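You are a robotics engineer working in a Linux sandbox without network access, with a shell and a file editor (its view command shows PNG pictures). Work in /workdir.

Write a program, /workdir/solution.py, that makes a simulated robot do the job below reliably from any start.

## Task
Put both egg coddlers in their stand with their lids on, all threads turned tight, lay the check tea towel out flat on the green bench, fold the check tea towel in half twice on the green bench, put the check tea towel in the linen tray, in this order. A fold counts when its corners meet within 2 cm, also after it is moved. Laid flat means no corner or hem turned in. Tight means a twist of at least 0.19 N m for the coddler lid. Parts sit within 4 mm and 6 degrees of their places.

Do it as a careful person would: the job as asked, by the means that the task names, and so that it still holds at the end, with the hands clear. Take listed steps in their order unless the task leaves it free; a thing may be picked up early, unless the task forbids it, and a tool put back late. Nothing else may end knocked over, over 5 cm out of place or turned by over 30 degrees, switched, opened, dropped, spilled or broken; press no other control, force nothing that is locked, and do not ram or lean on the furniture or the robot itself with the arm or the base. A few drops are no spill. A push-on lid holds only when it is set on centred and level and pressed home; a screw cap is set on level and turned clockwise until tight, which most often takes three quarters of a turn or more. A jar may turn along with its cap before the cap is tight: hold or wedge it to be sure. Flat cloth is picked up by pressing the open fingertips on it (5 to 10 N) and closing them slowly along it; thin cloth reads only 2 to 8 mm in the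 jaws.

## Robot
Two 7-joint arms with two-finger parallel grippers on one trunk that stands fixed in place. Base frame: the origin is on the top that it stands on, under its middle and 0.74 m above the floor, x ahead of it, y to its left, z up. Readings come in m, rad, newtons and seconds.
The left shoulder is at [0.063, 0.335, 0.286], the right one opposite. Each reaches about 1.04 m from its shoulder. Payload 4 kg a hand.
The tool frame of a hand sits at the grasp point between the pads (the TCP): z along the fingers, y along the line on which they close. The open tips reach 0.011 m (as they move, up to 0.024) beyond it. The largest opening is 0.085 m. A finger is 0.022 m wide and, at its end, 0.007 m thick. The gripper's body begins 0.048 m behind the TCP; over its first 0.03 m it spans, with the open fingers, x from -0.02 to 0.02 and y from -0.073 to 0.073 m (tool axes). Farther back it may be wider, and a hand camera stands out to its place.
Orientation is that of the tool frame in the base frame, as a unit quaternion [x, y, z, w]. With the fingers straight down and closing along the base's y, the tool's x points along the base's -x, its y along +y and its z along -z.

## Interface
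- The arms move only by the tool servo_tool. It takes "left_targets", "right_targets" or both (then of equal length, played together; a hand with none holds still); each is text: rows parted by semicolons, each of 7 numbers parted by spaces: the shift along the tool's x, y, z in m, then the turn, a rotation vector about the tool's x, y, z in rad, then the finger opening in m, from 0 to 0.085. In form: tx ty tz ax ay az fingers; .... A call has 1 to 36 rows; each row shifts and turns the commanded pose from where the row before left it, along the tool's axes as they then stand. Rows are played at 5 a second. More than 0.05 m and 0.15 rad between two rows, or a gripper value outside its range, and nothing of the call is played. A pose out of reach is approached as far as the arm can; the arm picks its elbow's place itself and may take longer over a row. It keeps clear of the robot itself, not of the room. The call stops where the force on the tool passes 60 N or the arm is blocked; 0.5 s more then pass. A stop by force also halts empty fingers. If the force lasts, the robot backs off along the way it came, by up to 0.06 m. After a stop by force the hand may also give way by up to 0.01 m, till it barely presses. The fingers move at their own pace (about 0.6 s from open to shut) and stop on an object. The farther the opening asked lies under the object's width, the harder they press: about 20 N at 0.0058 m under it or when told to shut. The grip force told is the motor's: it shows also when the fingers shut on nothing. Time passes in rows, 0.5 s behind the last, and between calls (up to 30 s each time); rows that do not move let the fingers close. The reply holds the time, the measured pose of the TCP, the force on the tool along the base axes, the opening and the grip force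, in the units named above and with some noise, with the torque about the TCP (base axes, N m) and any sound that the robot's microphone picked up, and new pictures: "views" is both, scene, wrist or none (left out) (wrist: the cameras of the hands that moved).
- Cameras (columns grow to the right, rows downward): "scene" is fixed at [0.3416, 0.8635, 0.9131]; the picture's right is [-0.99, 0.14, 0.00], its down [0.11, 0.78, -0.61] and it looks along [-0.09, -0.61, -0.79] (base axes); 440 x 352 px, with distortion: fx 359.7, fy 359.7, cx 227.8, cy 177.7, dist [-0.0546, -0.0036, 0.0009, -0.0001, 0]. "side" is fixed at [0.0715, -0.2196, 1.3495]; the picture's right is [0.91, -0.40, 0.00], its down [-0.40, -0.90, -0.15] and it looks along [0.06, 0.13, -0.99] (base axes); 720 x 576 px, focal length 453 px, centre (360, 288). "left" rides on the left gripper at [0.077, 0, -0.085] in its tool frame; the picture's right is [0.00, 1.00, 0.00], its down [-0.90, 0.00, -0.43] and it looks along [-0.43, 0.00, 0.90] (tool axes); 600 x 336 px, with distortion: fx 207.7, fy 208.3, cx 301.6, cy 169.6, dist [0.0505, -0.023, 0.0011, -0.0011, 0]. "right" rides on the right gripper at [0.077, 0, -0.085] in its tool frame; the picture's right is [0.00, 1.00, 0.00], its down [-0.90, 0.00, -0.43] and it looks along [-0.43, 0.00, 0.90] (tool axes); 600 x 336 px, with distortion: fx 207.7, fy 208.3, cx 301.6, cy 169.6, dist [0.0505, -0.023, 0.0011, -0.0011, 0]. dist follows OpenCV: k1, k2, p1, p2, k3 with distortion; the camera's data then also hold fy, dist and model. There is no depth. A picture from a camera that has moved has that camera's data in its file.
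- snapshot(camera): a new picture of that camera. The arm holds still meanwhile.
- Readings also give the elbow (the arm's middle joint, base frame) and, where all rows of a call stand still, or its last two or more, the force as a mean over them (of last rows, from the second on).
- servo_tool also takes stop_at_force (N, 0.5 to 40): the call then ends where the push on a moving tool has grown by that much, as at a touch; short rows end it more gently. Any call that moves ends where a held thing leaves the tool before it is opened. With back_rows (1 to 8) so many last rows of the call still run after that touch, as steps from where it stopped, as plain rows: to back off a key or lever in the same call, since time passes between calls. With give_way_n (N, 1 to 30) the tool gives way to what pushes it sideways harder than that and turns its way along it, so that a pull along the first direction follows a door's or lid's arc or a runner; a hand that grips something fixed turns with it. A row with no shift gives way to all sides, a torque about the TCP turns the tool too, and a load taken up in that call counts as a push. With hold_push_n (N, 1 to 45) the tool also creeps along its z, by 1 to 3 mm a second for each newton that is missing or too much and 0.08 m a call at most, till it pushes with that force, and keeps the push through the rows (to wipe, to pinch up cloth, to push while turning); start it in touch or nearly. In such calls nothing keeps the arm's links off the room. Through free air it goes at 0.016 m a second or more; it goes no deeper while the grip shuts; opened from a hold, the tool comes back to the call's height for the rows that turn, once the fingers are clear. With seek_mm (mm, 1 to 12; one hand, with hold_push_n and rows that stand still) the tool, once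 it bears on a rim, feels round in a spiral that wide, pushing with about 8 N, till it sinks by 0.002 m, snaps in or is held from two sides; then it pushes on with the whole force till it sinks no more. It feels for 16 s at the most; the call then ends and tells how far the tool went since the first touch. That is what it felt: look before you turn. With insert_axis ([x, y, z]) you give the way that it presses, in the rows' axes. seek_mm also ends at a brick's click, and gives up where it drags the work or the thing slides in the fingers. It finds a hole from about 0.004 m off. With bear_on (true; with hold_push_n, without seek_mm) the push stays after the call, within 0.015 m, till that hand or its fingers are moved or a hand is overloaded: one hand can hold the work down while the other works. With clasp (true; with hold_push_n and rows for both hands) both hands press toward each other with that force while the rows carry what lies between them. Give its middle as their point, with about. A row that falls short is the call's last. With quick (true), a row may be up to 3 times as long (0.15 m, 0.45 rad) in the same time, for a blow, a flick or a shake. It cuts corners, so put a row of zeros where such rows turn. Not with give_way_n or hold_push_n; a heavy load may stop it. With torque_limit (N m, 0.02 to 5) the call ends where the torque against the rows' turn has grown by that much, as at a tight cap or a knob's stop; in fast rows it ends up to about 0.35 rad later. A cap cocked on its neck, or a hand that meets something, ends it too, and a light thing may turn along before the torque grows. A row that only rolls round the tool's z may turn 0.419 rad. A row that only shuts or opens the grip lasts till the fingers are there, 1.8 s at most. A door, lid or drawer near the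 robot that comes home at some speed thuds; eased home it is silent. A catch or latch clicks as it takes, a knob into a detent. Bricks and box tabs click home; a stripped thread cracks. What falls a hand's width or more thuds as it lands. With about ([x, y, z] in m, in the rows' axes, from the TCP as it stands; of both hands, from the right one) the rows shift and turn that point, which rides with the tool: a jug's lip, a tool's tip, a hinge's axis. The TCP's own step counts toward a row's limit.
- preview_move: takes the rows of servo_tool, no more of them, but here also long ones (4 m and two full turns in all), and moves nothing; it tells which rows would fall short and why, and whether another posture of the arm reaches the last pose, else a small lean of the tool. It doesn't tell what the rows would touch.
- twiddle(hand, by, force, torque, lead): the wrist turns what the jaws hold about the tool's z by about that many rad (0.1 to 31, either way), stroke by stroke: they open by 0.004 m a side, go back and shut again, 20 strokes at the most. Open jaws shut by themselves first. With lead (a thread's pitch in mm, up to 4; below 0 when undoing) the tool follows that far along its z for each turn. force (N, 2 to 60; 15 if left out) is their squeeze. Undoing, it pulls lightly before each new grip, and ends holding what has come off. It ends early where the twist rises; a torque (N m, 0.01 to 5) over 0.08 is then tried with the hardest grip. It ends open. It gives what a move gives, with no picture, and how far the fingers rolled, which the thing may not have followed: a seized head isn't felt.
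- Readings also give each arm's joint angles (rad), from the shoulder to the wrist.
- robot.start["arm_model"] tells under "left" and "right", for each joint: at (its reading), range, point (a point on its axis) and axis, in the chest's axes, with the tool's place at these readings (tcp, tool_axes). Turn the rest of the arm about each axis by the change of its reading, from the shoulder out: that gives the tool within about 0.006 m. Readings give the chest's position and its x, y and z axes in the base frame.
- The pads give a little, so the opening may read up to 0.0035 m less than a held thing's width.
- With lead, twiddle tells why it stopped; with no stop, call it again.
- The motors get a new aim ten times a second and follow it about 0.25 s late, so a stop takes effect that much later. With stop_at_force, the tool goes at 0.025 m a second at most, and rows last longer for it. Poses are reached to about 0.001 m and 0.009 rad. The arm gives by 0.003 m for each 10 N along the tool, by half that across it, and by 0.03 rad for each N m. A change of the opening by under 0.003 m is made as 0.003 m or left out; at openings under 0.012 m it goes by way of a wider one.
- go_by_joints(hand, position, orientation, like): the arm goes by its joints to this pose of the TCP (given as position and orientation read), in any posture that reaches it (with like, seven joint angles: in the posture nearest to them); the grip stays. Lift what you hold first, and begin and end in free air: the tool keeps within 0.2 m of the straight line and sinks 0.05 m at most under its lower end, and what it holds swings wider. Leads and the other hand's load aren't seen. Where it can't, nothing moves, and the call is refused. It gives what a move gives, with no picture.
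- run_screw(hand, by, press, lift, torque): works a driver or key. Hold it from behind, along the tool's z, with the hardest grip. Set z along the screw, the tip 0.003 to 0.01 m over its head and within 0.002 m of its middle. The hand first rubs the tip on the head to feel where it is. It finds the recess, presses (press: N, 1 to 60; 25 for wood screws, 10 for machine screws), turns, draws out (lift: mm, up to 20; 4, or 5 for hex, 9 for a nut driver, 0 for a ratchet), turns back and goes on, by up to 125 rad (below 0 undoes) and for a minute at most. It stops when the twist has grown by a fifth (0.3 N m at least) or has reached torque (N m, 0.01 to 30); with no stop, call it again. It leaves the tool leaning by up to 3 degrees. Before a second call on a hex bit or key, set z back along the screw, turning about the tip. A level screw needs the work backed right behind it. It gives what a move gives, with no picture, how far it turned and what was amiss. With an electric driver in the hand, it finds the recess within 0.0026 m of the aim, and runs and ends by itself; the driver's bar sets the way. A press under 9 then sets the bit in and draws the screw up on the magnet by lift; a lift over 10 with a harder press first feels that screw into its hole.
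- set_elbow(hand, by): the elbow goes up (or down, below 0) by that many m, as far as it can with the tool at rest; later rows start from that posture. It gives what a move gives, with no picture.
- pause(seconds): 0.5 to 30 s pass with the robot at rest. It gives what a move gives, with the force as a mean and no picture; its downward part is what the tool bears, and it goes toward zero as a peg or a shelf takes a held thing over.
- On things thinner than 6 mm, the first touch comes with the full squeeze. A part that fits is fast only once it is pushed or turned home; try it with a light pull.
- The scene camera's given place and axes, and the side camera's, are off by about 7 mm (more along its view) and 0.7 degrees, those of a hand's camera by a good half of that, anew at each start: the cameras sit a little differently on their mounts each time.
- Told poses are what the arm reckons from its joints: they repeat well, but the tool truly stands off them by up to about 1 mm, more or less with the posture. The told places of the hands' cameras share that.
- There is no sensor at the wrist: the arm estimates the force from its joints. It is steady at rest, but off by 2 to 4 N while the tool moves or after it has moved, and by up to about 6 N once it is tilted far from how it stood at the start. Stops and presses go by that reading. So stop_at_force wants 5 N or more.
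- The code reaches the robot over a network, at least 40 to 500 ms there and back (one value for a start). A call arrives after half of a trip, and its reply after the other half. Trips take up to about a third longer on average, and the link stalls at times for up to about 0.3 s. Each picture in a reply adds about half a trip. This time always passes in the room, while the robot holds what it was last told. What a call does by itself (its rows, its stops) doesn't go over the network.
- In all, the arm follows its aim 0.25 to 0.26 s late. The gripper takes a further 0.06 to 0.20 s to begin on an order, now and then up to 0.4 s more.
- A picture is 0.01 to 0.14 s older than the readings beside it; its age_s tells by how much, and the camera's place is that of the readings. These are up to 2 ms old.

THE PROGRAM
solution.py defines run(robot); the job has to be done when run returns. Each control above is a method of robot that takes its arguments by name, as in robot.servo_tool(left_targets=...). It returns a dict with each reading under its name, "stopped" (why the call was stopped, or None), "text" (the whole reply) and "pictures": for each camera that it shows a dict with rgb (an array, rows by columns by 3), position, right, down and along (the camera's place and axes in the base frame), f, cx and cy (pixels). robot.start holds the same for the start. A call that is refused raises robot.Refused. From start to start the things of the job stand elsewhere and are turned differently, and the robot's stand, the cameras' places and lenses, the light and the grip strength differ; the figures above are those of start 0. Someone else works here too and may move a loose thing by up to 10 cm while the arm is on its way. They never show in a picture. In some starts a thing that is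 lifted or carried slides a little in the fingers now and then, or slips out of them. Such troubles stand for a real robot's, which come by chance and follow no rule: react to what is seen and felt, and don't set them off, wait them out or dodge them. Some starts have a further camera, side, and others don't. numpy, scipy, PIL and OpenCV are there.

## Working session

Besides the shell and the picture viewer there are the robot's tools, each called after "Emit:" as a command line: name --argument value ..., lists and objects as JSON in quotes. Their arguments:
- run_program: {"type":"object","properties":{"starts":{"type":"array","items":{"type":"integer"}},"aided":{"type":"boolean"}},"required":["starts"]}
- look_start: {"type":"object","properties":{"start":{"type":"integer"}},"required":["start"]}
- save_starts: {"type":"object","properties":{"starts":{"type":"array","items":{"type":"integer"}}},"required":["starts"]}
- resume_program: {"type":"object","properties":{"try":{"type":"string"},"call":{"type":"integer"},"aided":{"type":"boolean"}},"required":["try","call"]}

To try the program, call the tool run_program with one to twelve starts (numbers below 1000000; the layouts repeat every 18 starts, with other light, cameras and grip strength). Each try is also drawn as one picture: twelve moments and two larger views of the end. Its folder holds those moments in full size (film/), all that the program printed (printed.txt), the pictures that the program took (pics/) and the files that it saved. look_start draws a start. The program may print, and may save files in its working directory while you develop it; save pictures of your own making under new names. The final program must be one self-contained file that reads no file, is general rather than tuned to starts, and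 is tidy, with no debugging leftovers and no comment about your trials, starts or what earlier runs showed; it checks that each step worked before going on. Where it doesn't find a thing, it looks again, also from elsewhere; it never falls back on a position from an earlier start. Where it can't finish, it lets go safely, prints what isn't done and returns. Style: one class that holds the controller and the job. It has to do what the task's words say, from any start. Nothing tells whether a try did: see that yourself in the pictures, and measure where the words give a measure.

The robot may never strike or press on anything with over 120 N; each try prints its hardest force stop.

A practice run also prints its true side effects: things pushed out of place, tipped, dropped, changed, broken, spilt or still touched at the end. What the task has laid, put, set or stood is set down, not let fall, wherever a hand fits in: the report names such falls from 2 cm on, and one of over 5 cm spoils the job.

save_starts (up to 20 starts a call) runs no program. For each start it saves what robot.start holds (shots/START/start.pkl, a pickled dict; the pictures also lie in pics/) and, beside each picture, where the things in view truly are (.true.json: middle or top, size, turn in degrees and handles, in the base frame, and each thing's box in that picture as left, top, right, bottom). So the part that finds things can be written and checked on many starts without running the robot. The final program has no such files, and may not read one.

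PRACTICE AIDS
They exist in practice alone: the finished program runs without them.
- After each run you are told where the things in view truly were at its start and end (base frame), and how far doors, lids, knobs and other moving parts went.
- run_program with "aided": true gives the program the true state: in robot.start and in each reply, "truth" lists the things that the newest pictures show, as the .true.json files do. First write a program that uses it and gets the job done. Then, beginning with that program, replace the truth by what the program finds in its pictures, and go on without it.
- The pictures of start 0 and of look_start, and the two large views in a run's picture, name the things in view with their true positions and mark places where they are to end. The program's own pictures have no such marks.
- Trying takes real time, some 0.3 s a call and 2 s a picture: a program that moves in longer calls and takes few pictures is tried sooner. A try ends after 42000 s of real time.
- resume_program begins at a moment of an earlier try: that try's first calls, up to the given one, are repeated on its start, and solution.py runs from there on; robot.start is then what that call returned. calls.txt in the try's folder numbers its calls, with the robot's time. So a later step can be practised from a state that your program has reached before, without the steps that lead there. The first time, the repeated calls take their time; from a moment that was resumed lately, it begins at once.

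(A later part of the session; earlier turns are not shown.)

```bash
cd /workdir && cat src/00_head.py src/10_motion.py
```

```text
"""Close two egg coddlers and stand them in their stand; spread, fold and stow a tea towel.

A pose is the vector (x, y, z, yaw, tilt, roll). The hand camera sits on the side that yaw points to;
a positive tilt swings the fingers from straight down toward that side, a positive roll to its left.
"""
import cv2
import numpy as np
from scipy import ndimage, optimize
from scipy.spatial.transform import Rotation

HANDS = ("left", "right")
OPEN = 0.085
TO_WRIST = 0.31
SHOULDER = 0.286
MAST = ((0.0, 0.0, 0.025, 2.0), (0.0, 0.0, 0.055, 0.12))   # upright cylinders: x, y, radius, top

BENCH_DEPTH = 0.68
CELL = 0.004                        # grain of the maps of the bench
SURVEY = (((0.32, 0.14, 0.33, -1.57, 0.2), (0.4, 0.3, 0.33, 0, 0.15), (0.3, 0.3, 0.33, 1.57, 0.3),
           (0.24, 0.54, 0.33, 1.57, 0.15)),
          ((0.12, 0.62, 0.25, 1.57, 0), (0.42, 0.5, 0.25, 0, 0.1), (0.42, 0.1, 0.25, 0, 0.1)),
          ((0.3, 0.5, 0.22, 0.8, -0.1), (0.28, 0.12, 0.22, -0.8, -0.1), (0.36, -0.12, 0.3, -1.57, 0.3)))

WELL, WELL_FLOOR = 0.036, 0.012     # a well's distance from the stand's middle, and its floor
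LID_RESTS = 0.0525                  # height of a lid's lower edge while it rests loose on a jar
SEATED = 0.0897                     # the TCP is below this while it presses on a lid that is home
FEEL = 0.001 * np.array([(0, 0), (3, 0), (-3, 0), (0, 3), (0, -3), (6, 0), (-6, 0), (9, 0), (-9, 0)])
SWEEP = 5.4                         # turn of one screwing stroke
BULK = {"jar": [(0.027, 0.058)], "lid": [(0.029, 0.013), (0.012, 0.035)],
        "coddler": [(0.029, 0.063), (0.012, 0.085)]}                      # radius and top
GRIPS = {"jar": (0.053, 0.028), "lid": (0.0236, 0.0155), "coddler": (0.0236, 0.065)}   # width, height of tips

LONG, SHORT = 0.42, 0.313           # the towel's sides
CHECK = 0.048                       # distance between the red dots of its pattern, 9 by 7 of them
FINE = 0.002                        # grain of the map of the towel
TIP = 0.026                         # height of the TCP while the fingertips stand on cloth
BITE = 0.031                        # how much of an edge the fingers take
TRAY = np.array([0.1375, 0.1075])   # half of the tray's length and width


def wrap(angle):
    return (angle + np.pi) % (2 * np.pi) - np.pi


def heading(angle):
    return np.stack([np.cos(angle), np.sin(angle)], -1)


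def bearing(vector):
    return np.arctan2(vector[..., 1], vector[..., 0])


def norm(vector):
    return np.linalg.norm(vector, axis=-1)


def unit(vector):
    return vector / norm(vector)[..., None]


def tool_axes(pose):
    """The tool's x, y and z as the columns of a matrix, for one pose or an array of them."""
    c, s = np.cos(pose[..., 3]), np.sin(pose[..., 3])
    ct, st = np.cos(pose[..., 4]), np.sin(pose[..., 4])
    x, y, z = (np.stack(axis, -1) for axis in ((ct * c, ct * s, st), (s, -c, 0 * c), (st * c, st * s, -ct)))
    cr, sr = np.cos(pose[..., 5:]), np.sin(pose[..., 5:])
    return np.stack([x, cr * y + sr * z, cr * z - sr * y], -1)


def stance(place, z=0.0, yaw=0.0, tilt=0.0):
    """The pose, or the poses, at these places."""
    place = np.asarray(place, float)
    return np.stack(np.broadcast_arrays(place[..., 0], place[..., 1], z, yaw, tilt, 0), -1)


def leftward(vector):
    return vector[..., ::-1] * [-1, 1]


def raised(pose, by):
    return pose + stance((0, 0), by)


def at_height(pose, z):
    pose = np.array(pose, float)
    pose[..., 2] = z
    return pose


def blend(start, end, steps):
    """Evenly spaced states after start, up to end, along the last axis but one."""
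    share = np.linspace(0, 1, steps + 1)[1:, None]
    return start[..., None, :] + share * (end - start)[..., None, :]


def tip_reach(gap):
    """How far the fingertips stand beyond the TCP at this opening."""
    return np.interp(gap, [0, 0.035, 0.058, OPEN], [0.027, 0.0255, 0.021, 0.012])


def hand_balls(gap):
    """Balls (x, y, z, radius) in the tool frame that cover the hand; the first two are the tips."""
    tip, half = tip_reach(gap), gap / 2
    pairs = [(0, half + 0.002, tip - 0.008, 0.008), (0, half + 0.005, tip - 0.026, 0.012),
             (0, half + 0.012, -0.035, 0.017), (0, max(half + 0.01, 0.04), -0.065, 0.021),
             (0, 0.015, -0.115, 0.04), (0.085, 0.033, -0.097, 0.022)]
    middle = [(0.08, 0, -0.097, 0.022), (0, 0, -0.07, 0.022)]
    middle += [(0, 0, -back, 0.047) for back in (0.16, 0.21, 0.26, TO_WRIST)]
    return np.array([(x, side * y, z, r) for x, y, z, r in pairs for side in (1, -1)] + middle)


def cylinder_gap(balls, cylinders):
    """Distances between balls (..., 4) and upright cylinders (n, 4), as (..., n)."""
    across = norm(balls[..., None, :2] - cylinders[:, :2]) - cylinders[:, 2]
    above = balls[..., None, 2] - cylinders[:, 3]
    outside = np.hypot(np.maximum(across, 0), np.maximum(above, 0))
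    return outside + np.minimum(np.maximum(across, above), 0) - balls[..., None, 3]


def grid(x0, x1, y0, y1, cell):
    """Places on the bench as a picture: rows run along x and columns along y."""
    return np.stack(np.meshgrid(np.arange(x0, x1, cell), np.arange(y0, y1, cell), indexing="ij"), -1)


def sample(image, pixels):
    return cv2.remap(image, pixels, None, cv2.INTER_LINEAR)


def largest(mask, weights=1):
    """The connected part of a mask that holds the most weight."""
    labels, count = ndimage.label(mask)
    sums = ndimage.sum_labels(mask * weights, labels, np.arange(count + 1))
    return (labels == np.argmax(sums)) & mask


def summit(values):
    """Row and column of the highest value, to a fraction, and that value (0 if it lies on the edge)."""
    row, column = np.unravel_index(np.argmax(values), values.shape)
    if not (0 < row < values.shape[0] - 1 and 0 < column < values.shape[1] - 1):
        return np.array([row, column], float), 0.0
    lines = np.array([values[row - 1:row + 2, column], values[row, column - 1:column + 2]])
    return [row, column] + lines @ (-0.5, 0, 0.5) / (lines @ (-1, 2, -1) + 1e-9), values[row, column]


def body(*rings, core=(0, 0)):
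    """Points of a convex body: level rings (radius, height), drawn out round a core of these half sizes."""
    out = heading((np.arange(32) + 0.5) * np.pi / 16)
    return np.vstack([np.c_[radius * out + np.sign(out) * core, np.full(32, z)] for radius, z in rings])


SHAPES = {"jar": body((0.0268, 0.02), (0.0268, 0.046), (0.0244, 0.0562)),
          "lid": body((0.028, 0.011), (0.0095, 0.0335)),
          "coddler": body((0.0268, 0.02), (0.0268, 0.046), (0.028, 0.061), (0.0095, 0.0835)),
          "stand": body((0.0305, 0.001), (0.0305, 0.0105), core=(0.0405, 0.005)),
          "tray": body((0.013, 0.001), (0.013, 0.027), core=(0.126, 0.095))}
LOOKS = {"jar": ("grey", 0.046), "lid": ("grey", 0.011), "coddler": ("grey", 0.058),
         "stand": ("brown", 0.01), "tray": ("tan", 0.025)}   # the layer that shows a thing, height of its outline


class Job:
    """The controller of the two arms, and the job that they do."""

    def __init__(self, robot):
        self.robot = robot
        self.now = dict(robot.start)
        self.grip = {hand: OPEN for hand in HANDS}
        chest = np.array(self.now["chest position"])
        self.arms = {}
        for hand in HANDS:
            arm = {key: np.array(value, float) for key, value in robot.start["arm_model"][hand].items()}
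            arm["point"] += chest
            arm["tcp"] += chest
            arm["axis"] /= norm(arm["axis"])[:, None]
            arm["tool_axes"] = Rotation.from_matrix(arm["tool_axes"].T).as_matrix()
            self.arms[hand] = arm
        self.base = {hand: self.arms[hand]["point"][0, :2] for hand in HANDS}
        self.mount = {hand: np.zeros(6) for hand in HANDS}
        self.bench = {"back": -0.1}
        self.things, self.settled, self.cloth, self.overview = [], [], np.zeros((0, 2)), []
        self.taken = None

    # ------------------------------------------------------------------ readings and rows

    def call(self, control, **arguments):
        reply = getattr(self.robot, control)(**arguments)
        self.now.update(reply)
        return reply

    def pose(self, hand):
        axes = Rotation.from_quat(self.now[hand + "_orientation"]).as_matrix()
        return np.r_[self.now[hand + "_position"], bearing(axes[:, 0]), np.arcsin(axes[2, 0]),
                     np.arctan2(-axes[2, 1], -axes[2, 2])]

    def gap(self, hand):
        return self.now[hand + "_finger_gap"]

    def play(self, paths, grips=None, **options):
        """Play one row for each pose of the hands' paths. Returns why it stopped, or None."""
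        texts = {}
        for hand, path in paths.items():
            places = np.vstack([self.now[hand + "_position"], path[:, :3]])
            turns = Rotation.concatenate([Rotation.from_quat(self.now[hand + "_orientation"]),
                                          Rotation.from_matrix(tool_axes(path))])
            back = turns[:-1].inv()
            openings = np.broadcast_to((grips or {}).get(hand, self.grip[hand]), len(path))
            rows = np.c_[back.apply(np.diff(places, axis=0)), (back * turns[1:]).as_rotvec(), openings]
            texts[hand] = [" ".join(f"{value:.5f}" for value in row) for row in rows]
            self.grip[hand] = float(openings[-1])
        for first in range(0, len(path), 36):
            targets = {hand + "_targets": "; ".join(rows[first:first + 36]) for hand, rows in texts.items()}
            stopped = self.call("servo_tool", **targets, **options)["stopped"]
            if stopped:
                return stopped
        return None

    def roll(self, hand, turns, grips, **options):
        """Rows that stay in place and only roll about the fingers or work them."""
        turns, grips = np.broadcast_arrays(turns, grips)
        self.grip[hand] = float(grips[-1])
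        rows = "; ".join(f"0 0 0 0 0 {turn:.4f} {grip:.4f}" for turn, grip in zip(turns, grips))
        return self.call("servo_tool", **{hand + "_targets": rows}, **options)["stopped"]

    def fingers(self, hand, opening):
        self.roll(hand, [0], opening)
        return self.gap(hand)

    def paced(self, corners, step=0.042, ease=False):
        """Rows along the lines through the hands' corners, all hands keeping time."""
        lines = {}
        for hand, way in corners.items():
            lines[hand] = np.vstack([self.pose(hand), way])
            lines[hand][0, 3] = lines[hand][1, 3] - wrap(lines[hand][1, 3] - lines[hand][0, 3])
        moves = np.stack([np.diff(line, axis=0) for line in lines.values()])
        effort = np.maximum(norm(moves[..., :3]) / step, norm(moves[..., 3:]) / 0.135).max(0)
        clock = np.r_[0, np.cumsum(effort + 1e-6)]
        share = np.linspace(0, 1, int(clock[-1] * (1.5 if ease else 1)) + 2)[1:]
        ticks = clock[-1] * (share ** 2 * (3 - 2 * share) if ease else share)
        return {hand: np.stack([np.interp(ticks, clock, column) for column in line.T], -1)
                for hand, line in lines.items()}

    def move(self, hand, way, grip=None, step=0.042, **options):
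        """Go in straight lines through one pose or several. Returns why it stopped, or None."""
        return self.play(self.paced({hand: way}, step), None if grip is None else {hand: grip}, **options)

    def go(self, hand, way, **options):
        """A move through free air, which has to arrive."""
        stopped = self.move(hand, way, **options)
        if stopped or norm(self.pose(hand)[:3] - np.atleast_2d(way)[-1, :3]) > 0.012:
            raise RuntimeError(f"the {hand} hand did not arrive: {stopped or 'out of reach'}")

    # ------------------------------------------------------------------ planning

    def chain(self, hand, angles):
        """Joint points, joint axes, TCP and tool axes for a batch of joint angles."""
        arm = self.arms[hand]
        turn, shift = np.tile(np.eye(3), (len(angles), 1, 1)), np.zeros((len(angles), 3))
        points, axes = [], []
        for point, axis, angle in zip(arm["point"], arm["axis"], (angles - arm["at"]).T):
            points.append(turn @ point + shift)
            axes.append(turn @ axis)
            turn = turn @ Rotation.from_rotvec(angle[:, None] * axis).as_matrix()
            shift = points[-1] - turn @ point
        return np.stack(points, 1), np.stack(axes, 1), turn @ arm["tcp"] + shift, turn @ arm["tool_axes"]

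    def arm_balls(self, hand, angles, gap):
        """Balls that cover the hand, then the forearm, then the upper arm, in the base frame."""
        points, _, tcp, axes = self.chain(hand, angles)
        local = hand_balls(gap)
        centres = np.concatenate([tcp[:, None] + local[:, :3] @ axes.transpose(0, 2, 1),
                                  blend(points[:, 5], points[:, 3], 4), blend(points[:, 3], points[:, 1], 5)], 1)
        radii = np.r_[local[:, 3], [0.05] * 9]
        return np.concatenate([centres, np.broadcast_to(radii[:, None], centres.shape[:2] + (1,))], -1)

    def follow(self, hand, paths, angles=None):
        """Joint angles along a batch of paths, as the servo would find them, and what they miss by."""
        angles = np.broadcast_to(self.now[hand + "_joint angles"] if angles is None else angles, (len(paths), 7))
        course, misses, limits = [], [], self.arms[hand]["range"]
        for poses in paths.transpose(1, 0, 2):
            for _ in range(3):
                points, axes, tcp, turned = self.chain(hand, angles)
                twist = Rotation.from_matrix(tool_axes(poses) @ turned.transpose(0, 2, 1)).as_rotvec()
                error = np.c_[poses[:, :3] - tcp, twist]
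                slopes = np.concatenate([np.cross(axes, tcp[:, None] - points), axes], -1)
                square = slopes.transpose(0, 2, 1) @ slopes + 1e-4 * np.eye(6)
                ease = np.clip(angles, limits[:, 0] + 0.25, limits[:, 1] - 0.25) - angles
                rest = error[..., None] - slopes.transpose(0, 2, 1) @ ease[..., None]
                angles = angles + np.clip(ease + (slopes @ np.linalg.solve(square, rest))[..., 0], -0.4, 0.4)
            course.append(angles)
            misses.append(norm(error[:, :3]))
        return np.stack(course, 1), np.stack(misses, 1)

    def slack(self, hand, paths, gap=None, skip=(), angles=None, beside=None):
        """For each path, the least room (m) that it leaves to joint limits, the robot and the things.

        beside holds the joint angles of the other arm along the paths, if that moves too.
        """
        course, misses = self.follow(hand, paths, angles)
        limits = self.arms[hand]["range"]
        rooms = [0.12 * np.minimum(course - limits[:, 0], limits[:, 1] - course).min(-1),
                 0.12 * (course[..., 3] - 0.35), 0.05 - 10 * misses]
        balls = self.arm_balls(hand, course.reshape(-1, 7), self.grip[hand] if gap is None else gap)
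        balls = balls.reshape(course.shape[:2] + (-1, 4))
        other = HANDS[hand == "left"]
        fixed = np.array(MAST + ((*self.base[other], 0.05, 0.35),))
        rooms.append(cylinder_gap(balls, fixed).min((-1, -2)) - 0.012)
        rooms.append(cylinder_gap(balls[:, :, :-7], np.array([(*self.base[hand], 0.05, 0.35)])).min((-1, -2)) - 0.012)
        rooms.append((balls[..., 0] - balls[..., 3]).min(-1) - self.bench["back"] - 0.01)
        rooms.append((balls[:, :, 2:, 2] - balls[:, :, 2:, 3]).min(-1) + 0.01)
        things = [cylinder for thing in self.things if not any(thing is one for one in skip)
                  for cylinder in self.cylinders(thing)]
        if things:
            rooms.append(2 * cylinder_gap(balls, np.array(things)).min((-1, -2)))
        if beside is None:
            theirs = self.arm_balls(other, np.array([self.now[other + "_joint angles"]]), self.grip[other])[0]
        else:
            theirs = self.arm_balls(other, beside.reshape(-1, 7), gap).reshape(course.shape[:2] + (1, -1, 4))
        apart = norm(balls[..., None, :3] - theirs[..., :3]) - balls[..., None, 3] - theirs[..., 3]
        rooms = np.array(rooms + [apart.min((-1, -2)) - 0.012])
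        if angles is None:      # a tight spot that the arm is in already must not keep it from leaving
            rooms -= np.minimum(rooms[..., :1] - 0.01, 0) * np.linspace(1, 0, rooms.shape[-1])
        return np.min(rooms, axis=(0, 2))

    def routes(self, hand, start, goals, over):
        """Paths from start to the goals: up to the height over, round the arm's base, and down."""
        start, goals = np.broadcast_arrays(start, goals)
        ends = []
        for pose in (start, goals):
            away = pose[..., :2] - self.base[hand]
            ends.append(np.stack([norm(away), bearing(away), np.maximum(pose[..., 2], over),
                                  wrap(pose[..., 3] - bearing(away)), pose[..., 4], pose[..., 5]], -1))
        polar = np.concatenate([ends[0][..., None, :], blend(*ends, 14)], -2)
        arc = np.concatenate([self.base[hand] + polar[..., :1] * heading(polar[..., 1]), polar[..., 2:]], -1)
        arc[..., 3] += polar[..., 1]
        first, last = arc[..., 0, :], arc[..., -1, :]
        return np.concatenate([blend(at_height(first, start[..., 2]), first, 3), arc[..., 1:, :],
                               blend(last, at_height(last, goals[..., 2]), 5)], -2)

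    def pick_route(self, hand, goals, over, gap=None, skip=(), merit=0.0):
        """The best of the routes to several goals that would all do, or None if none is free."""
        start = self.pose(hand)
        paths = self.routes(hand, start, goals, over)
        room = self.slack(hand, paths, gap, skip)
        turning = norm(paths[:, -1, 3:] - paths[:, 0, 3:])
        best = np.argmax(np.minimum(room, 0.03) + np.where(room > 0, merit - 0.002 * turning, -1))
        return paths[best] if room[best] > 0 else None

    def elbow_up(self, hand, pose):
        """Joint angles that reach a pose with the elbow up."""
        azimuth, sense = bearing(pose[:2] - self.base[hand]), np.sign(self.arms[hand]["axis"][0, 2])
        seed = [sense * azimuth, 0.4, 0, 1.8, 0, 1.0, sense * wrap(pose[3] - azimuth)]
        return self.follow(hand, np.tile(pose, (1, 4, 1)), np.array(seed))[0][0, -1]

    def rest(self, hand):
        return stance(self.base[hand] + [0.32, 0], 0.33, 0, 0.15)

    def unwind(self, hand, pose):
        """Go by the joints to a pose in free air, into the posture with the elbow up."""
        self.call("go_by_joints", hand=hand, position=pose[:3].tolist(), like=self.elbow_up(hand, pose).tolist(),
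                  orientation=Rotation.from_matrix(tool_axes(pose)).as_quat().tolist())

    def lift_elbow(self, hand, slump=0.01):
        """Bring an elbow that has swung sideways, and so sunk by more than slump, back up."""
        points = self.chain(hand, np.array([self.now[hand + "_joint angles"]]))[0][0]
        line = (points[5] - points[1]) / norm(points[5] - points[1])
        out = points[3] - points[1] - line * (line @ (points[3] - points[1]))
        missing = norm(out) * norm(line[:2]) - out[2]
        if missing > slump:
            self.call("set_elbow", hand=hand, by=float(missing))

    def planned(self, hand, plan):
        """The path that plan() gives from here or, failing that, from a fresh posture."""
        self.lift_elbow(hand, 0.07)
        path = plan()
        if path is None:
            here = self.pose(hand)
            away = here[:2] - self.base[hand]
            fresh = stance(self.base[hand] + away * max(1, 0.32 / norm(away)), max(here[2], 0.22), bearing(away))
            self.move(hand, self.routes(hand, here, fresh, 0.22))
            self.unwind(hand, fresh)
            path = plan()
        return path

    def travel(self, hand, goals, grip=None, over=0.2, needed=True):
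        """Take the empty hand through the air to one of these poses, the earlier ones preferred."""
        goals = np.atleast_2d(goals)
        if norm(self.pose(hand)[:3] - goals[0, :3]) < 0.005 and abs(wrap(self.pose(hand)[3] - goals[0, 3])) < 0.05:
            return True
        path = self.planned(hand, lambda: self.pick_route(hand, goals, over, grip, merit=-0.003 * np.arange(len(goals))))
        if path is not None:
            self.go(hand, path, grip=grip)
        elif needed:
            raise RuntimeError(f"the {hand} hand finds no free way")
        return path is not None

    def park(self, hand):
        side = np.sign(self.base[hand][1])
        self.travel(hand, self.rest(hand) + stance((0, side * 0.05)), grip=OPEN)
        self.lift_elbow(hand)
```

```bash
cd /workdir && cat src/20_camera.py src/40_seeing.py
```

```text
    # ------------------------------------------------------------------ cameras

    def look(self, hand):
        """A new picture from this hand's camera."""
        picture = dict(self.call("snapshot", camera=hand)["pictures"][hand])
        picture.update(hand=hand, gaps={side: self.gap(side) for side in HANDS},
                       angles={side: np.array([self.now[side + "_joint angles"]]) for side in HANDS})
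        return self.develop(picture)

    def develop(self, picture):
        """Add to a picture where the robot does not hide the view, and its colours against the bench's."""
        rgb = picture["rgb"].astype(np.float32)
        height, width = rgb.shape[:2]
        coarse = np.stack(np.meshgrid(np.arange(1.5, width, 4), np.arange(1.5, height, 4)), -1)
        origin, rays = self.rays(picture, coarse)
        balls = [self.arm_balls(side, picture["angles"][side], picture["gaps"][side])[0] for side in HANDS]
        for x, y, radius, top in MAST + tuple((*self.base[side], 0.05, 0.3) for side in HANDS):
            balls.append([(x, y, z, radius + 0.006) for z in np.arange(0.02, min(top, 0.6), radius * 0.8)])
        balls = np.vstack(balls)
        offsets = balls[:, :3] - origin
        reach = norm(offsets) ** 2 - (balls[:, 3] + 0.003) ** 2
        hidden = (rays @ offsets[reach > 0.001].T > np.sqrt(reach[reach > 0.001])).any(-1)
        hidden = np.uint8(cv2.resize(np.float32(hidden), (width, height)) > 0.2)
        dark = np.uint8(cv2.blur(rgb.max(-1), (3, 3)) < 0.45 * np.percentile(rgb[..., 1], 75))
        hidden = cv2.dilate(hidden | dark & cv2.dilate(hidden, np.ones((41, 41))), np.ones((5, 5))) > 0
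        level = np.log(cv2.GaussianBlur(rgb, (0, 0), 0.6) + 8)
        tint = level[..., ::2] - level[..., 1:2]
        clear = tint[~hidden][::5]
        green = np.median(clear[clear @ (0.6, 0.4) < np.percentile(clear @ (0.6, 0.4), 12)], axis=0)
        for _ in range(3):
            green = np.median(clear[norm(clear - green) < 0.09], axis=0)
        tint -= green
        pale, warm = tint @ np.float32([0.6, 0.8]), tint @ np.float32([0.8, -0.6])
        picture.update(seen=np.float32(~hidden), light=level[..., 1], pale=pale, warm=warm,
                       grey=np.clip(pale / 0.2, 0, 1) * np.clip((0.4 - warm) / 0.2, 0, 1),
                       brown=np.clip(warm / 0.7, 0, 1), tan=np.clip((warm - 0.5 * pale) / 0.3, 0, 1))
        return picture

    def camera(self, picture):
        """The camera's place and axes, with the error of its mount taken out."""
        axes = np.array([picture["right"], picture["down"], picture["along"]]).T
        mount = self.mount[picture["hand"]]
        return picture["position"] + axes @ mount[:3], axes @ Rotation.from_rotvec(mount[3:]).as_matrix()

    def project(self, picture, points):
        """Pixels of points in the base frame; far outside the picture for what it cannot show."""
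        origin, axes = self.camera(picture)
        local = (points - origin) @ axes
        x, y = np.moveaxis(local[..., :2] / np.maximum(local[..., 2:], 1e-3), -1, 0)
        k1, k2, p1, p2, k3 = picture.get("dist", [0] * 5)
        r2 = x * x + y * y
        bulge = 1 + r2 * (k1 + r2 * (k2 + r2 * k3))
        u = picture["cx"] + picture["f"] * (x * bulge + 2 * p1 * x * y + p2 * (r2 + 2 * x * x))
        v = picture["cy"] + picture.get("fy", picture["f"]) * (y * bulge + p1 * (r2 + 2 * y * y) + 2 * p2 * x * y)
        return np.where(r2[..., None] < 2.6, np.stack([u, v], -1), -99).astype(np.float32)

    def rays(self, picture, pixels):
        """The camera's place, and the unit directions in which these pixels look."""
        lens = np.array([[picture["f"], 0, picture["cx"]], [0, picture.get("fy", picture["f"]), picture["cy"]],
                         [0, 0, 1]])
        flat = cv2.undistortPoints(np.float64(pixels).reshape(-1, 1, 2), lens, np.float64(picture.get("dist", [0] * 5)))
        origin, axes = self.camera(picture)
        rays = np.c_[flat[:, 0], np.ones(len(flat))] @ axes.T
        return origin, (rays / norm(rays)[:, None]).reshape(pixels.shape[:-1] + (3,))

    def from_above(self, picture, places, z, *layers):
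        """Whether each of a grid of places at height z is in view, and the named layers there."""
        pixels = self.project(picture, np.dstack([places, np.full(places.shape[:2], z)]))
        return [sample(picture["seen"], pixels) > 0.99] + [sample(picture[layer], pixels) for layer in layers]

    def calibrate(self, pictures):
        """Find the error of a hand camera's mount from marks that several of its pictures show."""
        hand, cell, half, play = pictures[0]["hand"], 0.0015, 9, 12
        places = grid(0.1, 0.56, -0.4, 0.6, cell)
        views = [self.from_above(picture, places, 0.012, "light", "warm", "pale") for picture in pictures]
        whole = [cv2.erode(np.uint8(view[0]), np.ones((2 * half + 7,) * 2)) for view in views]
        views = [np.dstack(view[1:]) for view in views]
        on_bench, tracks = self.inside_bench(places) > 0.02, []
        for first, view in enumerate(views):
            matt = cv2.dilate(np.uint8((view[..., 1] > 0.12) & (view[..., 2] > 0.17) & on_bench), np.ones((9, 9)))
            marks = cv2.goodFeaturesToTrack(view[..., 0].copy(), 60, 0.02, 7, mask=whole[first] & matt, blockSize=5)
            for column, row in np.int32([] if marks is None else marks[:, 0]):
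                patch = view[row - half:row + half + 1, column - half:column + half + 1]
                track = np.full((len(views), 2), np.nan)
                for index, other in enumerate(views):
                    reach = half + play
                    if min(row, column) < reach or not whole[index][row, column]:
                        continue
                    window = other[row - reach:row + reach + 1, column - reach:column + reach + 1]
                    match = cv2.matchTemplate(window, patch, cv2.TM_CCOEFF_NORMED)
                    spot, score = summit(match)
                    if score > 0.8:
                        place = np.r_[places[row, column] + (spot - play) * cell, 0.012]
                        track[index] = self.project(pictures[index], place)
                if np.isfinite(track[:, 0]).sum() > 1:
                    tracks.append(track)
        if len(tracks) < 20:
            raise RuntimeError(f"the {hand} camera shows too few marks to be calibrated")
        found = np.isfinite(tracks)[..., :1]
        tracks = np.where(found, tracks, 100.0)
        spread = np.repeat([0.003, 0.005], 3)

        def misfit(mount):
            self.mount[hand] = mount * spread
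            origins, rays = zip(*(self.rays(picture, tracks[:, index]) for index, picture in enumerate(pictures)))
            origins, rays = np.array(origins), np.stack(rays, 1)
            across = (np.eye(3) - rays[..., None] * rays[..., None, :]) * found[..., None]
            points = np.linalg.solve(across.sum(1), (across @ origins[..., None]).sum(1))[:, None, :, 0]
            misses = (across @ (points - origins)[..., None])[..., 0] / norm(points - origins)[..., None]
            misses = misses[found[..., 0]].ravel() / 0.002
            return np.r_[np.sign(misses) * np.sqrt(np.log1p(misses ** 2)), 2 * mount]

        self.mount[hand] = optimize.least_squares(misfit, np.zeros(6)).x * spread

    @staticmethod
    def points(thing):
        return Rotation.from_rotvec([0, 0, thing["yaw"]]).apply(SHAPES[thing["kind"]]) + [*thing["at"], thing["z"]]

    def contrast(self, picture, thing, state, offset):
        """How sharply the picture changes from thing to bench at each seen point of its outline."""
        pixels = self.project(picture, self.points(dict(thing, at=state[:2], yaw=state[2])))
        if pixels.min() == -99:
            return np.zeros(0)
        hull = cv2.convexHull(pixels)[:, 0]
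        hull = np.vstack([hull, hull[:1]])
        along = np.r_[0, np.cumsum(norm(np.diff(hull, axis=0)))]
        rim = np.stack([np.interp(np.arange(72) / 72 * along[-1], along, line) for line in hull.T], -1)
        out = (np.roll(rim, -1, 0) - np.roll(rim, 1, 0))[:, ::-1] * [1, -1]
        sides = np.float32(rim + np.array([-offset, offset])[:, None, None] * out / (norm(out)[:, None] + 1e-9))
        inside, outside = sample(picture[LOOKS[thing["kind"]][0]], sides)
        return (inside - outside)[sample(picture["seen"], sides).min(0) > 0.99]

    def fit(self, thing, pictures, reach=0.006):
        """Move a thing's outline to where it fits the pictures best. Returns how well it does, up to 1."""
        free = 3 if thing["kind"] in ("stand", "tray") else 2
        state = np.r_[thing["at"], thing["yaw"]]
        scale = np.array([1, 1, 12])[:free]

        def edges(values, offset):
            return np.concatenate([self.contrast(picture, thing, np.r_[values, state[free:]], offset)
                                   for picture in pictures])

        for offset, step in ((4, reach), (1.6, 0.002)):
            simplex = state[:free] + np.vstack([np.zeros(free), step * np.diag(scale)])
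            state[:free] = optimize.minimize(lambda values: -np.sum(edges(values, offset)), state[:free],
                                             method="Nelder-Mead",
                                             options=dict(initial_simplex=simplex, xatol=1e-4, fatol=1)).x
        thing.update(at=state[:2].copy(), yaw=state[2])
        found = edges(state[:free], 2.5)
        return found.sum() / max(len(found), 50)

    # ------------------------------------------------------------------ finding things

    def mosaic(self, pictures, places, z, layer):
        """The mean of a layer over the pictures that show each place, and how many do."""
        seen, values = np.array([self.from_above(picture, places, z, layer) for picture in pictures]).swapaxes(0, 1)
        return (seen * values).sum(0) / np.maximum(seen.sum(0), 1), seen.sum(0)

    def measure_bench(self, pictures):
        places = grid(0.26, 0.7, -0.8, 0.9, CELL)
        pale, count = self.mosaic(pictures, places, 0, "pale")
        bare = (np.hypot(pale, self.mosaic(pictures, places, 0, "warm")[0]) < 0.11) & (count > 0)
        bare = ndimage.binary_opening(bare, np.ones((9, 9)))
        front, ys = places[bare.sum(1) > 60, 0, 0].max() - 0.007, places[0, bare.any(0), 1]
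        self.bench = {"back": front - BENCH_DEPTH, "front": front, "right": ys.min() + 0.008, "left": ys.max() - 0.008}

    def inside_bench(self, places):
        """How far these places lie inside the bench's edges."""
        x, y = places[..., 0], places[..., 1]
        return np.min([x - self.bench["back"], self.bench["front"] - x,
                       y - self.bench["right"], self.bench["left"] - y], axis=0)

    def search(self, kind, pictures, most):
        """Up to this many things of a kind that the pictures may show, each with its score."""
        places = grid(-0.3, 0.7, -0.8, 0.9, CELL)
        layer, z = LOOKS[kind]
        evidence = np.float32(self.mosaic(pictures, places, z, layer)[0] * (self.inside_bench(places) > 0.005))
        yaws = np.arange(0, np.pi, np.pi / 24) if kind in ("stand", "tray") else [0.0]
        half = int(norm(SHAPES[kind][:, :2]).max() / CELL) + 6
        responses = []
        for yaw in yaws:
            inside = np.zeros((2 * half + 1,) * 2, np.uint8)
            outline = self.points(dict(kind=kind, at=(0, 0), z=0, yaw=yaw))[:, 1::-1] / CELL + half
            cv2.fillConvexPoly(inside, cv2.convexHull(np.int32(outline.round())), 1)
            ring = cv2.dilate(inside, np.ones((9, 9))) - cv2.dilate(inside, np.ones((3, 3)))
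            responses.append(cv2.filter2D(evidence, -1, inside / inside.sum() - ring / ring.sum()))
        response, best_yaw = np.max(responses, axis=0), np.argmax(responses, axis=0)
        found = []
        while len(found) < most and response.max() > 0.12:
            index = np.unravel_index(np.argmax(response), response.shape)
            response[norm(places - places[index]) < 0.04] = 0
            thing = dict(kind=kind, at=places[index], z=0.0, yaw=yaws[best_yaw[index]])
            if kind in ("jar", "coddler") and any(norm(thing["at"] - well) < 0.02 for well in self.wells()):
                thing["z"] = WELL_FLOOR
            self.fit(thing, pictures)
            thing["score"] = self.likeness(thing, pictures)
            found.append(thing)
        return found

    def likeness(self, thing, pictures):
        """High where the outline shows nearly all round. A dark middle is a jar's mouth, and no lid."""
        state = np.r_[thing["at"], thing["yaw"]]
        edges = np.concatenate([self.contrast(picture, thing, state, 2.5) for picture in pictures])
        if len(edges) < 20:
            return 0.0
        score = (edges.mean() + np.percentile(edges, 25)) / 2 * min(1, len(edges) / 72)
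        if thing["kind"] in ("lid", "coddler"):
            top = body((0.012, BULK[thing["kind"]][0][1]), (0.055, 0)).reshape(2, -1, 3) + [*thing["at"], thing["z"]]
            shades = []
            for picture in pictures:
                pixels = self.project(picture, top)
                if sample(picture["seen"], pixels).mean() > 0.85:
                    shades.append(np.diff(np.median(sample(picture["light"], pixels), axis=1))[0])
            score -= 0.5 * max(0, np.mean(shades or [0]) - 0.3)
        return score

    def cloth_map(self, pictures, places):
        """Where the towel lies: the largest pale patch with red marks on it."""
        pale, warm = (self.mosaic(pictures, places, 0.008, layer)[0] for layer in ("pale", "warm"))
        patches = ndimage.binary_opening((pale > 0.08) & (warm < pale + 0.12) & (self.inside_bench(places) > 0.005),
                                         iterations=round(0.012 / (places[1, 0, 0] - places[0, 0, 0])))
        return ndimage.binary_fill_holes(largest(patches, (pale > 0.15) & (warm > 0.08)))

    def sort_out(self, pictures):
        """Tell from the pictures where the stand, the tray, the towel and the coddlers' parts are."""
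        places = grid(-0.3, 0.7, -0.8, 0.9, CELL)
        cloth = self.cloth_map(pictures, places)
        self.cloth = places[::2, ::2][cloth[::2, ::2]]
        self.things = self.settled + [thing for kind in ("tray", "stand")[:1 if self.settled else 2]
                                      for thing in self.search(kind, pictures, 1) if thing["score"] > 0.15]
        guesses = [thing for kind in ("jar", "lid", "coddler") for thing in self.search(kind, pictures, 7)]
        small = []
        for thing in sorted(guesses, key=lambda thing: -thing["score"]):
            if thing["score"] > 0.18 and all(norm(thing["at"] - one["at"]) > 0.045 for one in small + self.settled):
                small.append(thing)
        self.things += [thing for thing in small if thing["kind"] != "lid"][:2 - len(self.find("coddler"))]
        self.things += [thing for thing in small if thing["kind"] == "lid"][:len(self.find("jar"))]

    def find(self, kind):
        return [thing for thing in self.things if thing["kind"] == kind]

    def wells(self):
        return [stand["at"] + side * WELL * heading(stand["yaw"]) for stand in self.find("stand") for side in (-1, 1)]

    def all_found(self):
        closed = len(self.find("coddler"))
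        return ([len(self.find(kind)) for kind in ("stand", "tray", "jar", "lid")] == [1, 1, 2 - closed, 2 - closed]
                and len(self.cloth) > 0)

    def view_from(self, hand, poses):
        """Pictures from those of the poses that the hand can get to."""
        pictures = []
        for pose in poses:
            if self.travel(hand, np.r_[pose, 0], needed=False):
                pictures.append(self.look(hand))
        return pictures

    def get_ready(self):
        """Bring both arms into their working posture, and calibrate their cameras on the towel."""
        self.overview = []
        for hand in reversed(HANDS):
            self.unwind(hand, self.rest(hand))
            self.overview.append(self.look(hand))
        self.measure_bench(self.overview)
        places = grid(-0.3, 0.7, -0.8, 0.9, CELL)
        cloth = self.cloth_map(self.overview, places)
        middle = places[cloth].mean(0) if cloth.any() else np.array([0.3, 0.0])
        for hand, first in zip(reversed(HANDS), self.overview):
            outward = bearing(middle - self.base[hand])
            pictures = [first]
            for turn, tilt, aside in ((-1.5, 0.45, 0.03), (0, -0.1, -0.02), (1.5, 0.45, 0.03), (0, 0.7, 0.12)):
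                if self.travel(hand, self.viewpoints(middle, 0.2, outward + turn, tilt, aside), needed=False):
                    pictures.append(self.look(hand))
            self.calibrate(pictures)
            if hand == "right":
                self.park(hand)

    @staticmethod
    def viewpoints(place, height, yaw, tilt, short):
        """Poses of about this yaw, best first, whose TCP stays this far short of being above the place."""
        yaws = yaw + np.array([0, 0.3, -0.3, 0.6, -0.6])
        return stance(place - short * heading(yaws), height, yaws, tilt)

    def survey(self):
        """Find everything on the bench, from more and more sides till nothing is missing."""
        self.park("right")
        pictures = [self.look("right")]
        for poses in SURVEY:
            pictures += self.view_from("left", poses)
            self.measure_bench(pictures + self.overview)
            self.sort_out(pictures)
            if self.all_found():
                return
        raise RuntimeError("some of the things cannot be found")

    def locate(self, thing, picture, held=None):
        """Sharpen a thing's place from a close picture. It has to be where it was thought to be."""
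        hidden = np.zeros(picture["seen"].shape, np.uint8)
        for other in self.things + [held]:
            if other and other["kind"] in BULK and norm(other["at"] - thing["at"]) > 0.02:
                hull = cv2.convexHull(self.project(picture, self.points(other)))
                if hull.min() > -99 and not (self.taken and other is self.taken[0]):
                    cv2.fillConvexPoly(hidden, np.int32(hull), 1)
        picture["seen"] *= 1 - cv2.dilate(hidden, np.ones((9, 9)))
        seen = dict(thing)
        if self.fit(seen, [picture]) < 0.15 or norm(seen["at"] - thing["at"]) > 0.012:
            self.settled = [] if thing["kind"] == "stand" else self.settled
            raise RuntimeError(f"the {thing['kind']} is not where it was")
        thing.update(seen)

    # ------------------------------------------------------------------ seeing the towel

    def map_towel(self, pictures, z=0.002):
        """Map where the towel lies, and how red it is there."""
        places = grid(0.0, self.bench["front"], -0.7, 0.7, FINE)
        (pale, count), (warm, _) = (self.mosaic(pictures, places, z, layer) for layer in ("pale", "warm"))
        red = (warm > 0.3) & (pale > 0.6 * warm)
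        cloth = ndimage.binary_closing((pale > 0.085) & ((warm < 0.5 * pale + 0.17) | red), iterations=2)
        solid = ndimage.binary_opening(cloth & (self.inside_bench(places) > 0.003), np.ones((7, 7)))
        solid = ndimage.binary_dilation(largest(solid, (pale > 0.12) & (warm > 0.04)), iterations=6, mask=cloth)
        self.towel = dict(origin=places[0, 0], cloth=np.float32(ndimage.binary_fill_holes(solid)),
                          warm=np.float32(warm), seen=np.float32(count > 0))
        self.cloth = places[::4, ::4][self.towel["cloth"][::4, ::4] > 0]

    def towel_at(self, layer, places):
        cells = np.moveaxis(places - self.towel["origin"], -1, 0) / FINE
        return ndimage.map_coordinates(self.towel[layer], cells, order=1)

    def extent(self, places, direction, most=0.05):
        """How far the cloth goes on from these places."""
        line = places[..., None, :] + np.arange(0, most, 0.001)[:, None] * direction
        return 0.001 * np.cumprod(self.towel_at("cloth", line) > 0.5, -1).sum(-1)

    def dots(self):
        """The red crossings of the pattern."""
        warm = self.towel["warm"]
        xx, xy, yy = (ndimage.gaussian_filter(warm, 1.8, order) for order in ((2, 0), (1, 1), (0, 2)))
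        peak = (-(xx + yy) / 2 - np.hypot((xx - yy) / 2, xy)) * self.towel["cloth"]
        cells = np.argwhere((peak == ndimage.maximum_filter(peak, 9)) & (peak > max(0.3 * peak.max(), 0.004)))
        cells = [cell - 1 + summit(peak[cell[0] - 1:cell[0] + 2, cell[1] - 1:cell[1] + 2])[0]
                 for cell in cells if cell.min() > 0]
        return self.towel["origin"] + FINE * np.reshape(cells, (-1, 2))

    def on_hem(self, start, end):
        """Whether a stripe joins two dots, with the cloth's edge close by on its right."""
        line, inward = np.linspace(start, end, 7), leftward(unit(end - start))
        flanks = [self.towel_at("warm", line[2:-2] + aside * inward).mean() for aside in (0, 0.014, -0.014)]
        margins = self.extent(line[1:-1], -inward)
        beyond = line[1:-1] - (margins[:, None] + 0.004) * inward
        return (flanks[0] > max(flanks[1:]) + 0.03 and margins.max() < 0.034 and np.ptp(margins) < 0.009
                and self.extent(line[3], inward) > 0.025 and self.inside_bench(beyond).min() > 0.003
                and self.towel_at("seen", beyond).min() > 0.5)

    def hems(self):
        """Rows of dots along the towel's edge, each with the cloth on its left, and whether its ends are corners."""
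        dots = self.dots()
        links = [(a, b) for a, b in np.argwhere(abs(norm(dots[:, None] - dots) - 0.046) < 0.008)
                 if self.on_hem(dots[a], dots[b])]

        def joined(first, second, turn):
            angles = [bearing(dots[b] - dots[a]) for a, b in (first, second)]
            return first[1] == second[0] and abs(wrap(angles[1] - angles[0] - turn)) < 0.45

        hems = []
        for link in links:
            if not any(joined(other, link, 0) for other in links):
                row = [link]
                while len(row) < 8 and (onward := [other for other in links if joined(row[-1], other, 0)]):
                    row.append(onward[0])
                corners = (any(joined(other, row[0], np.pi / 2) for other in links),
                           any(joined(row[-1], other, np.pi / 2) for other in links))
                hems.append((dots[[link[0]] + [b for _, b in row]], corners))
        return hems

    def outline(self):
        """Corners of the four straight sides that fit the towel, and how far its edge strays from them.

        They run from the near right corner to the far right, the far left and the near left one.
        """
        contours = cv2.findContours(np.uint8(self.towel["cloth"]), cv2.RETR_EXTERNAL, cv2.CHAIN_APPROX_NONE)[0]
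        rim = self.towel["origin"] + FINE * max(contours, key=len)[:, 0, ::-1]
        turn = wrap(4 * np.radians(cv2.minAreaRect(np.float32(1000 * rim))[2])) / 4
        normals, offsets = [], []
        for outward in heading(turn + np.pi / 2 * np.arange(-2, 2)):
            along, out = rim @ leftward(outward), rim @ outward
            side = (out > out.max() - 0.03) & (along > along.min() + 0.03) & (along < along.max() - 0.03)
            slope, offset = np.polyfit(along[side], out[side], 1) if side.sum() > 5 else (0, out.max())
            normals.append(outward - slope * leftward(outward))
            offsets.append(offset + FINE / 2)
        normals, offsets = np.array(normals), np.array(offsets)
        corners = np.array([np.linalg.solve(normals[[i, i - 3]], offsets[[i, i - 3]]) for i in range(4)])
        stray = max(abs((rim @ normals.T - offsets).max(1)).max(), norm(rim[:, None] - corners).min(0).max())
        return corners, stray
```

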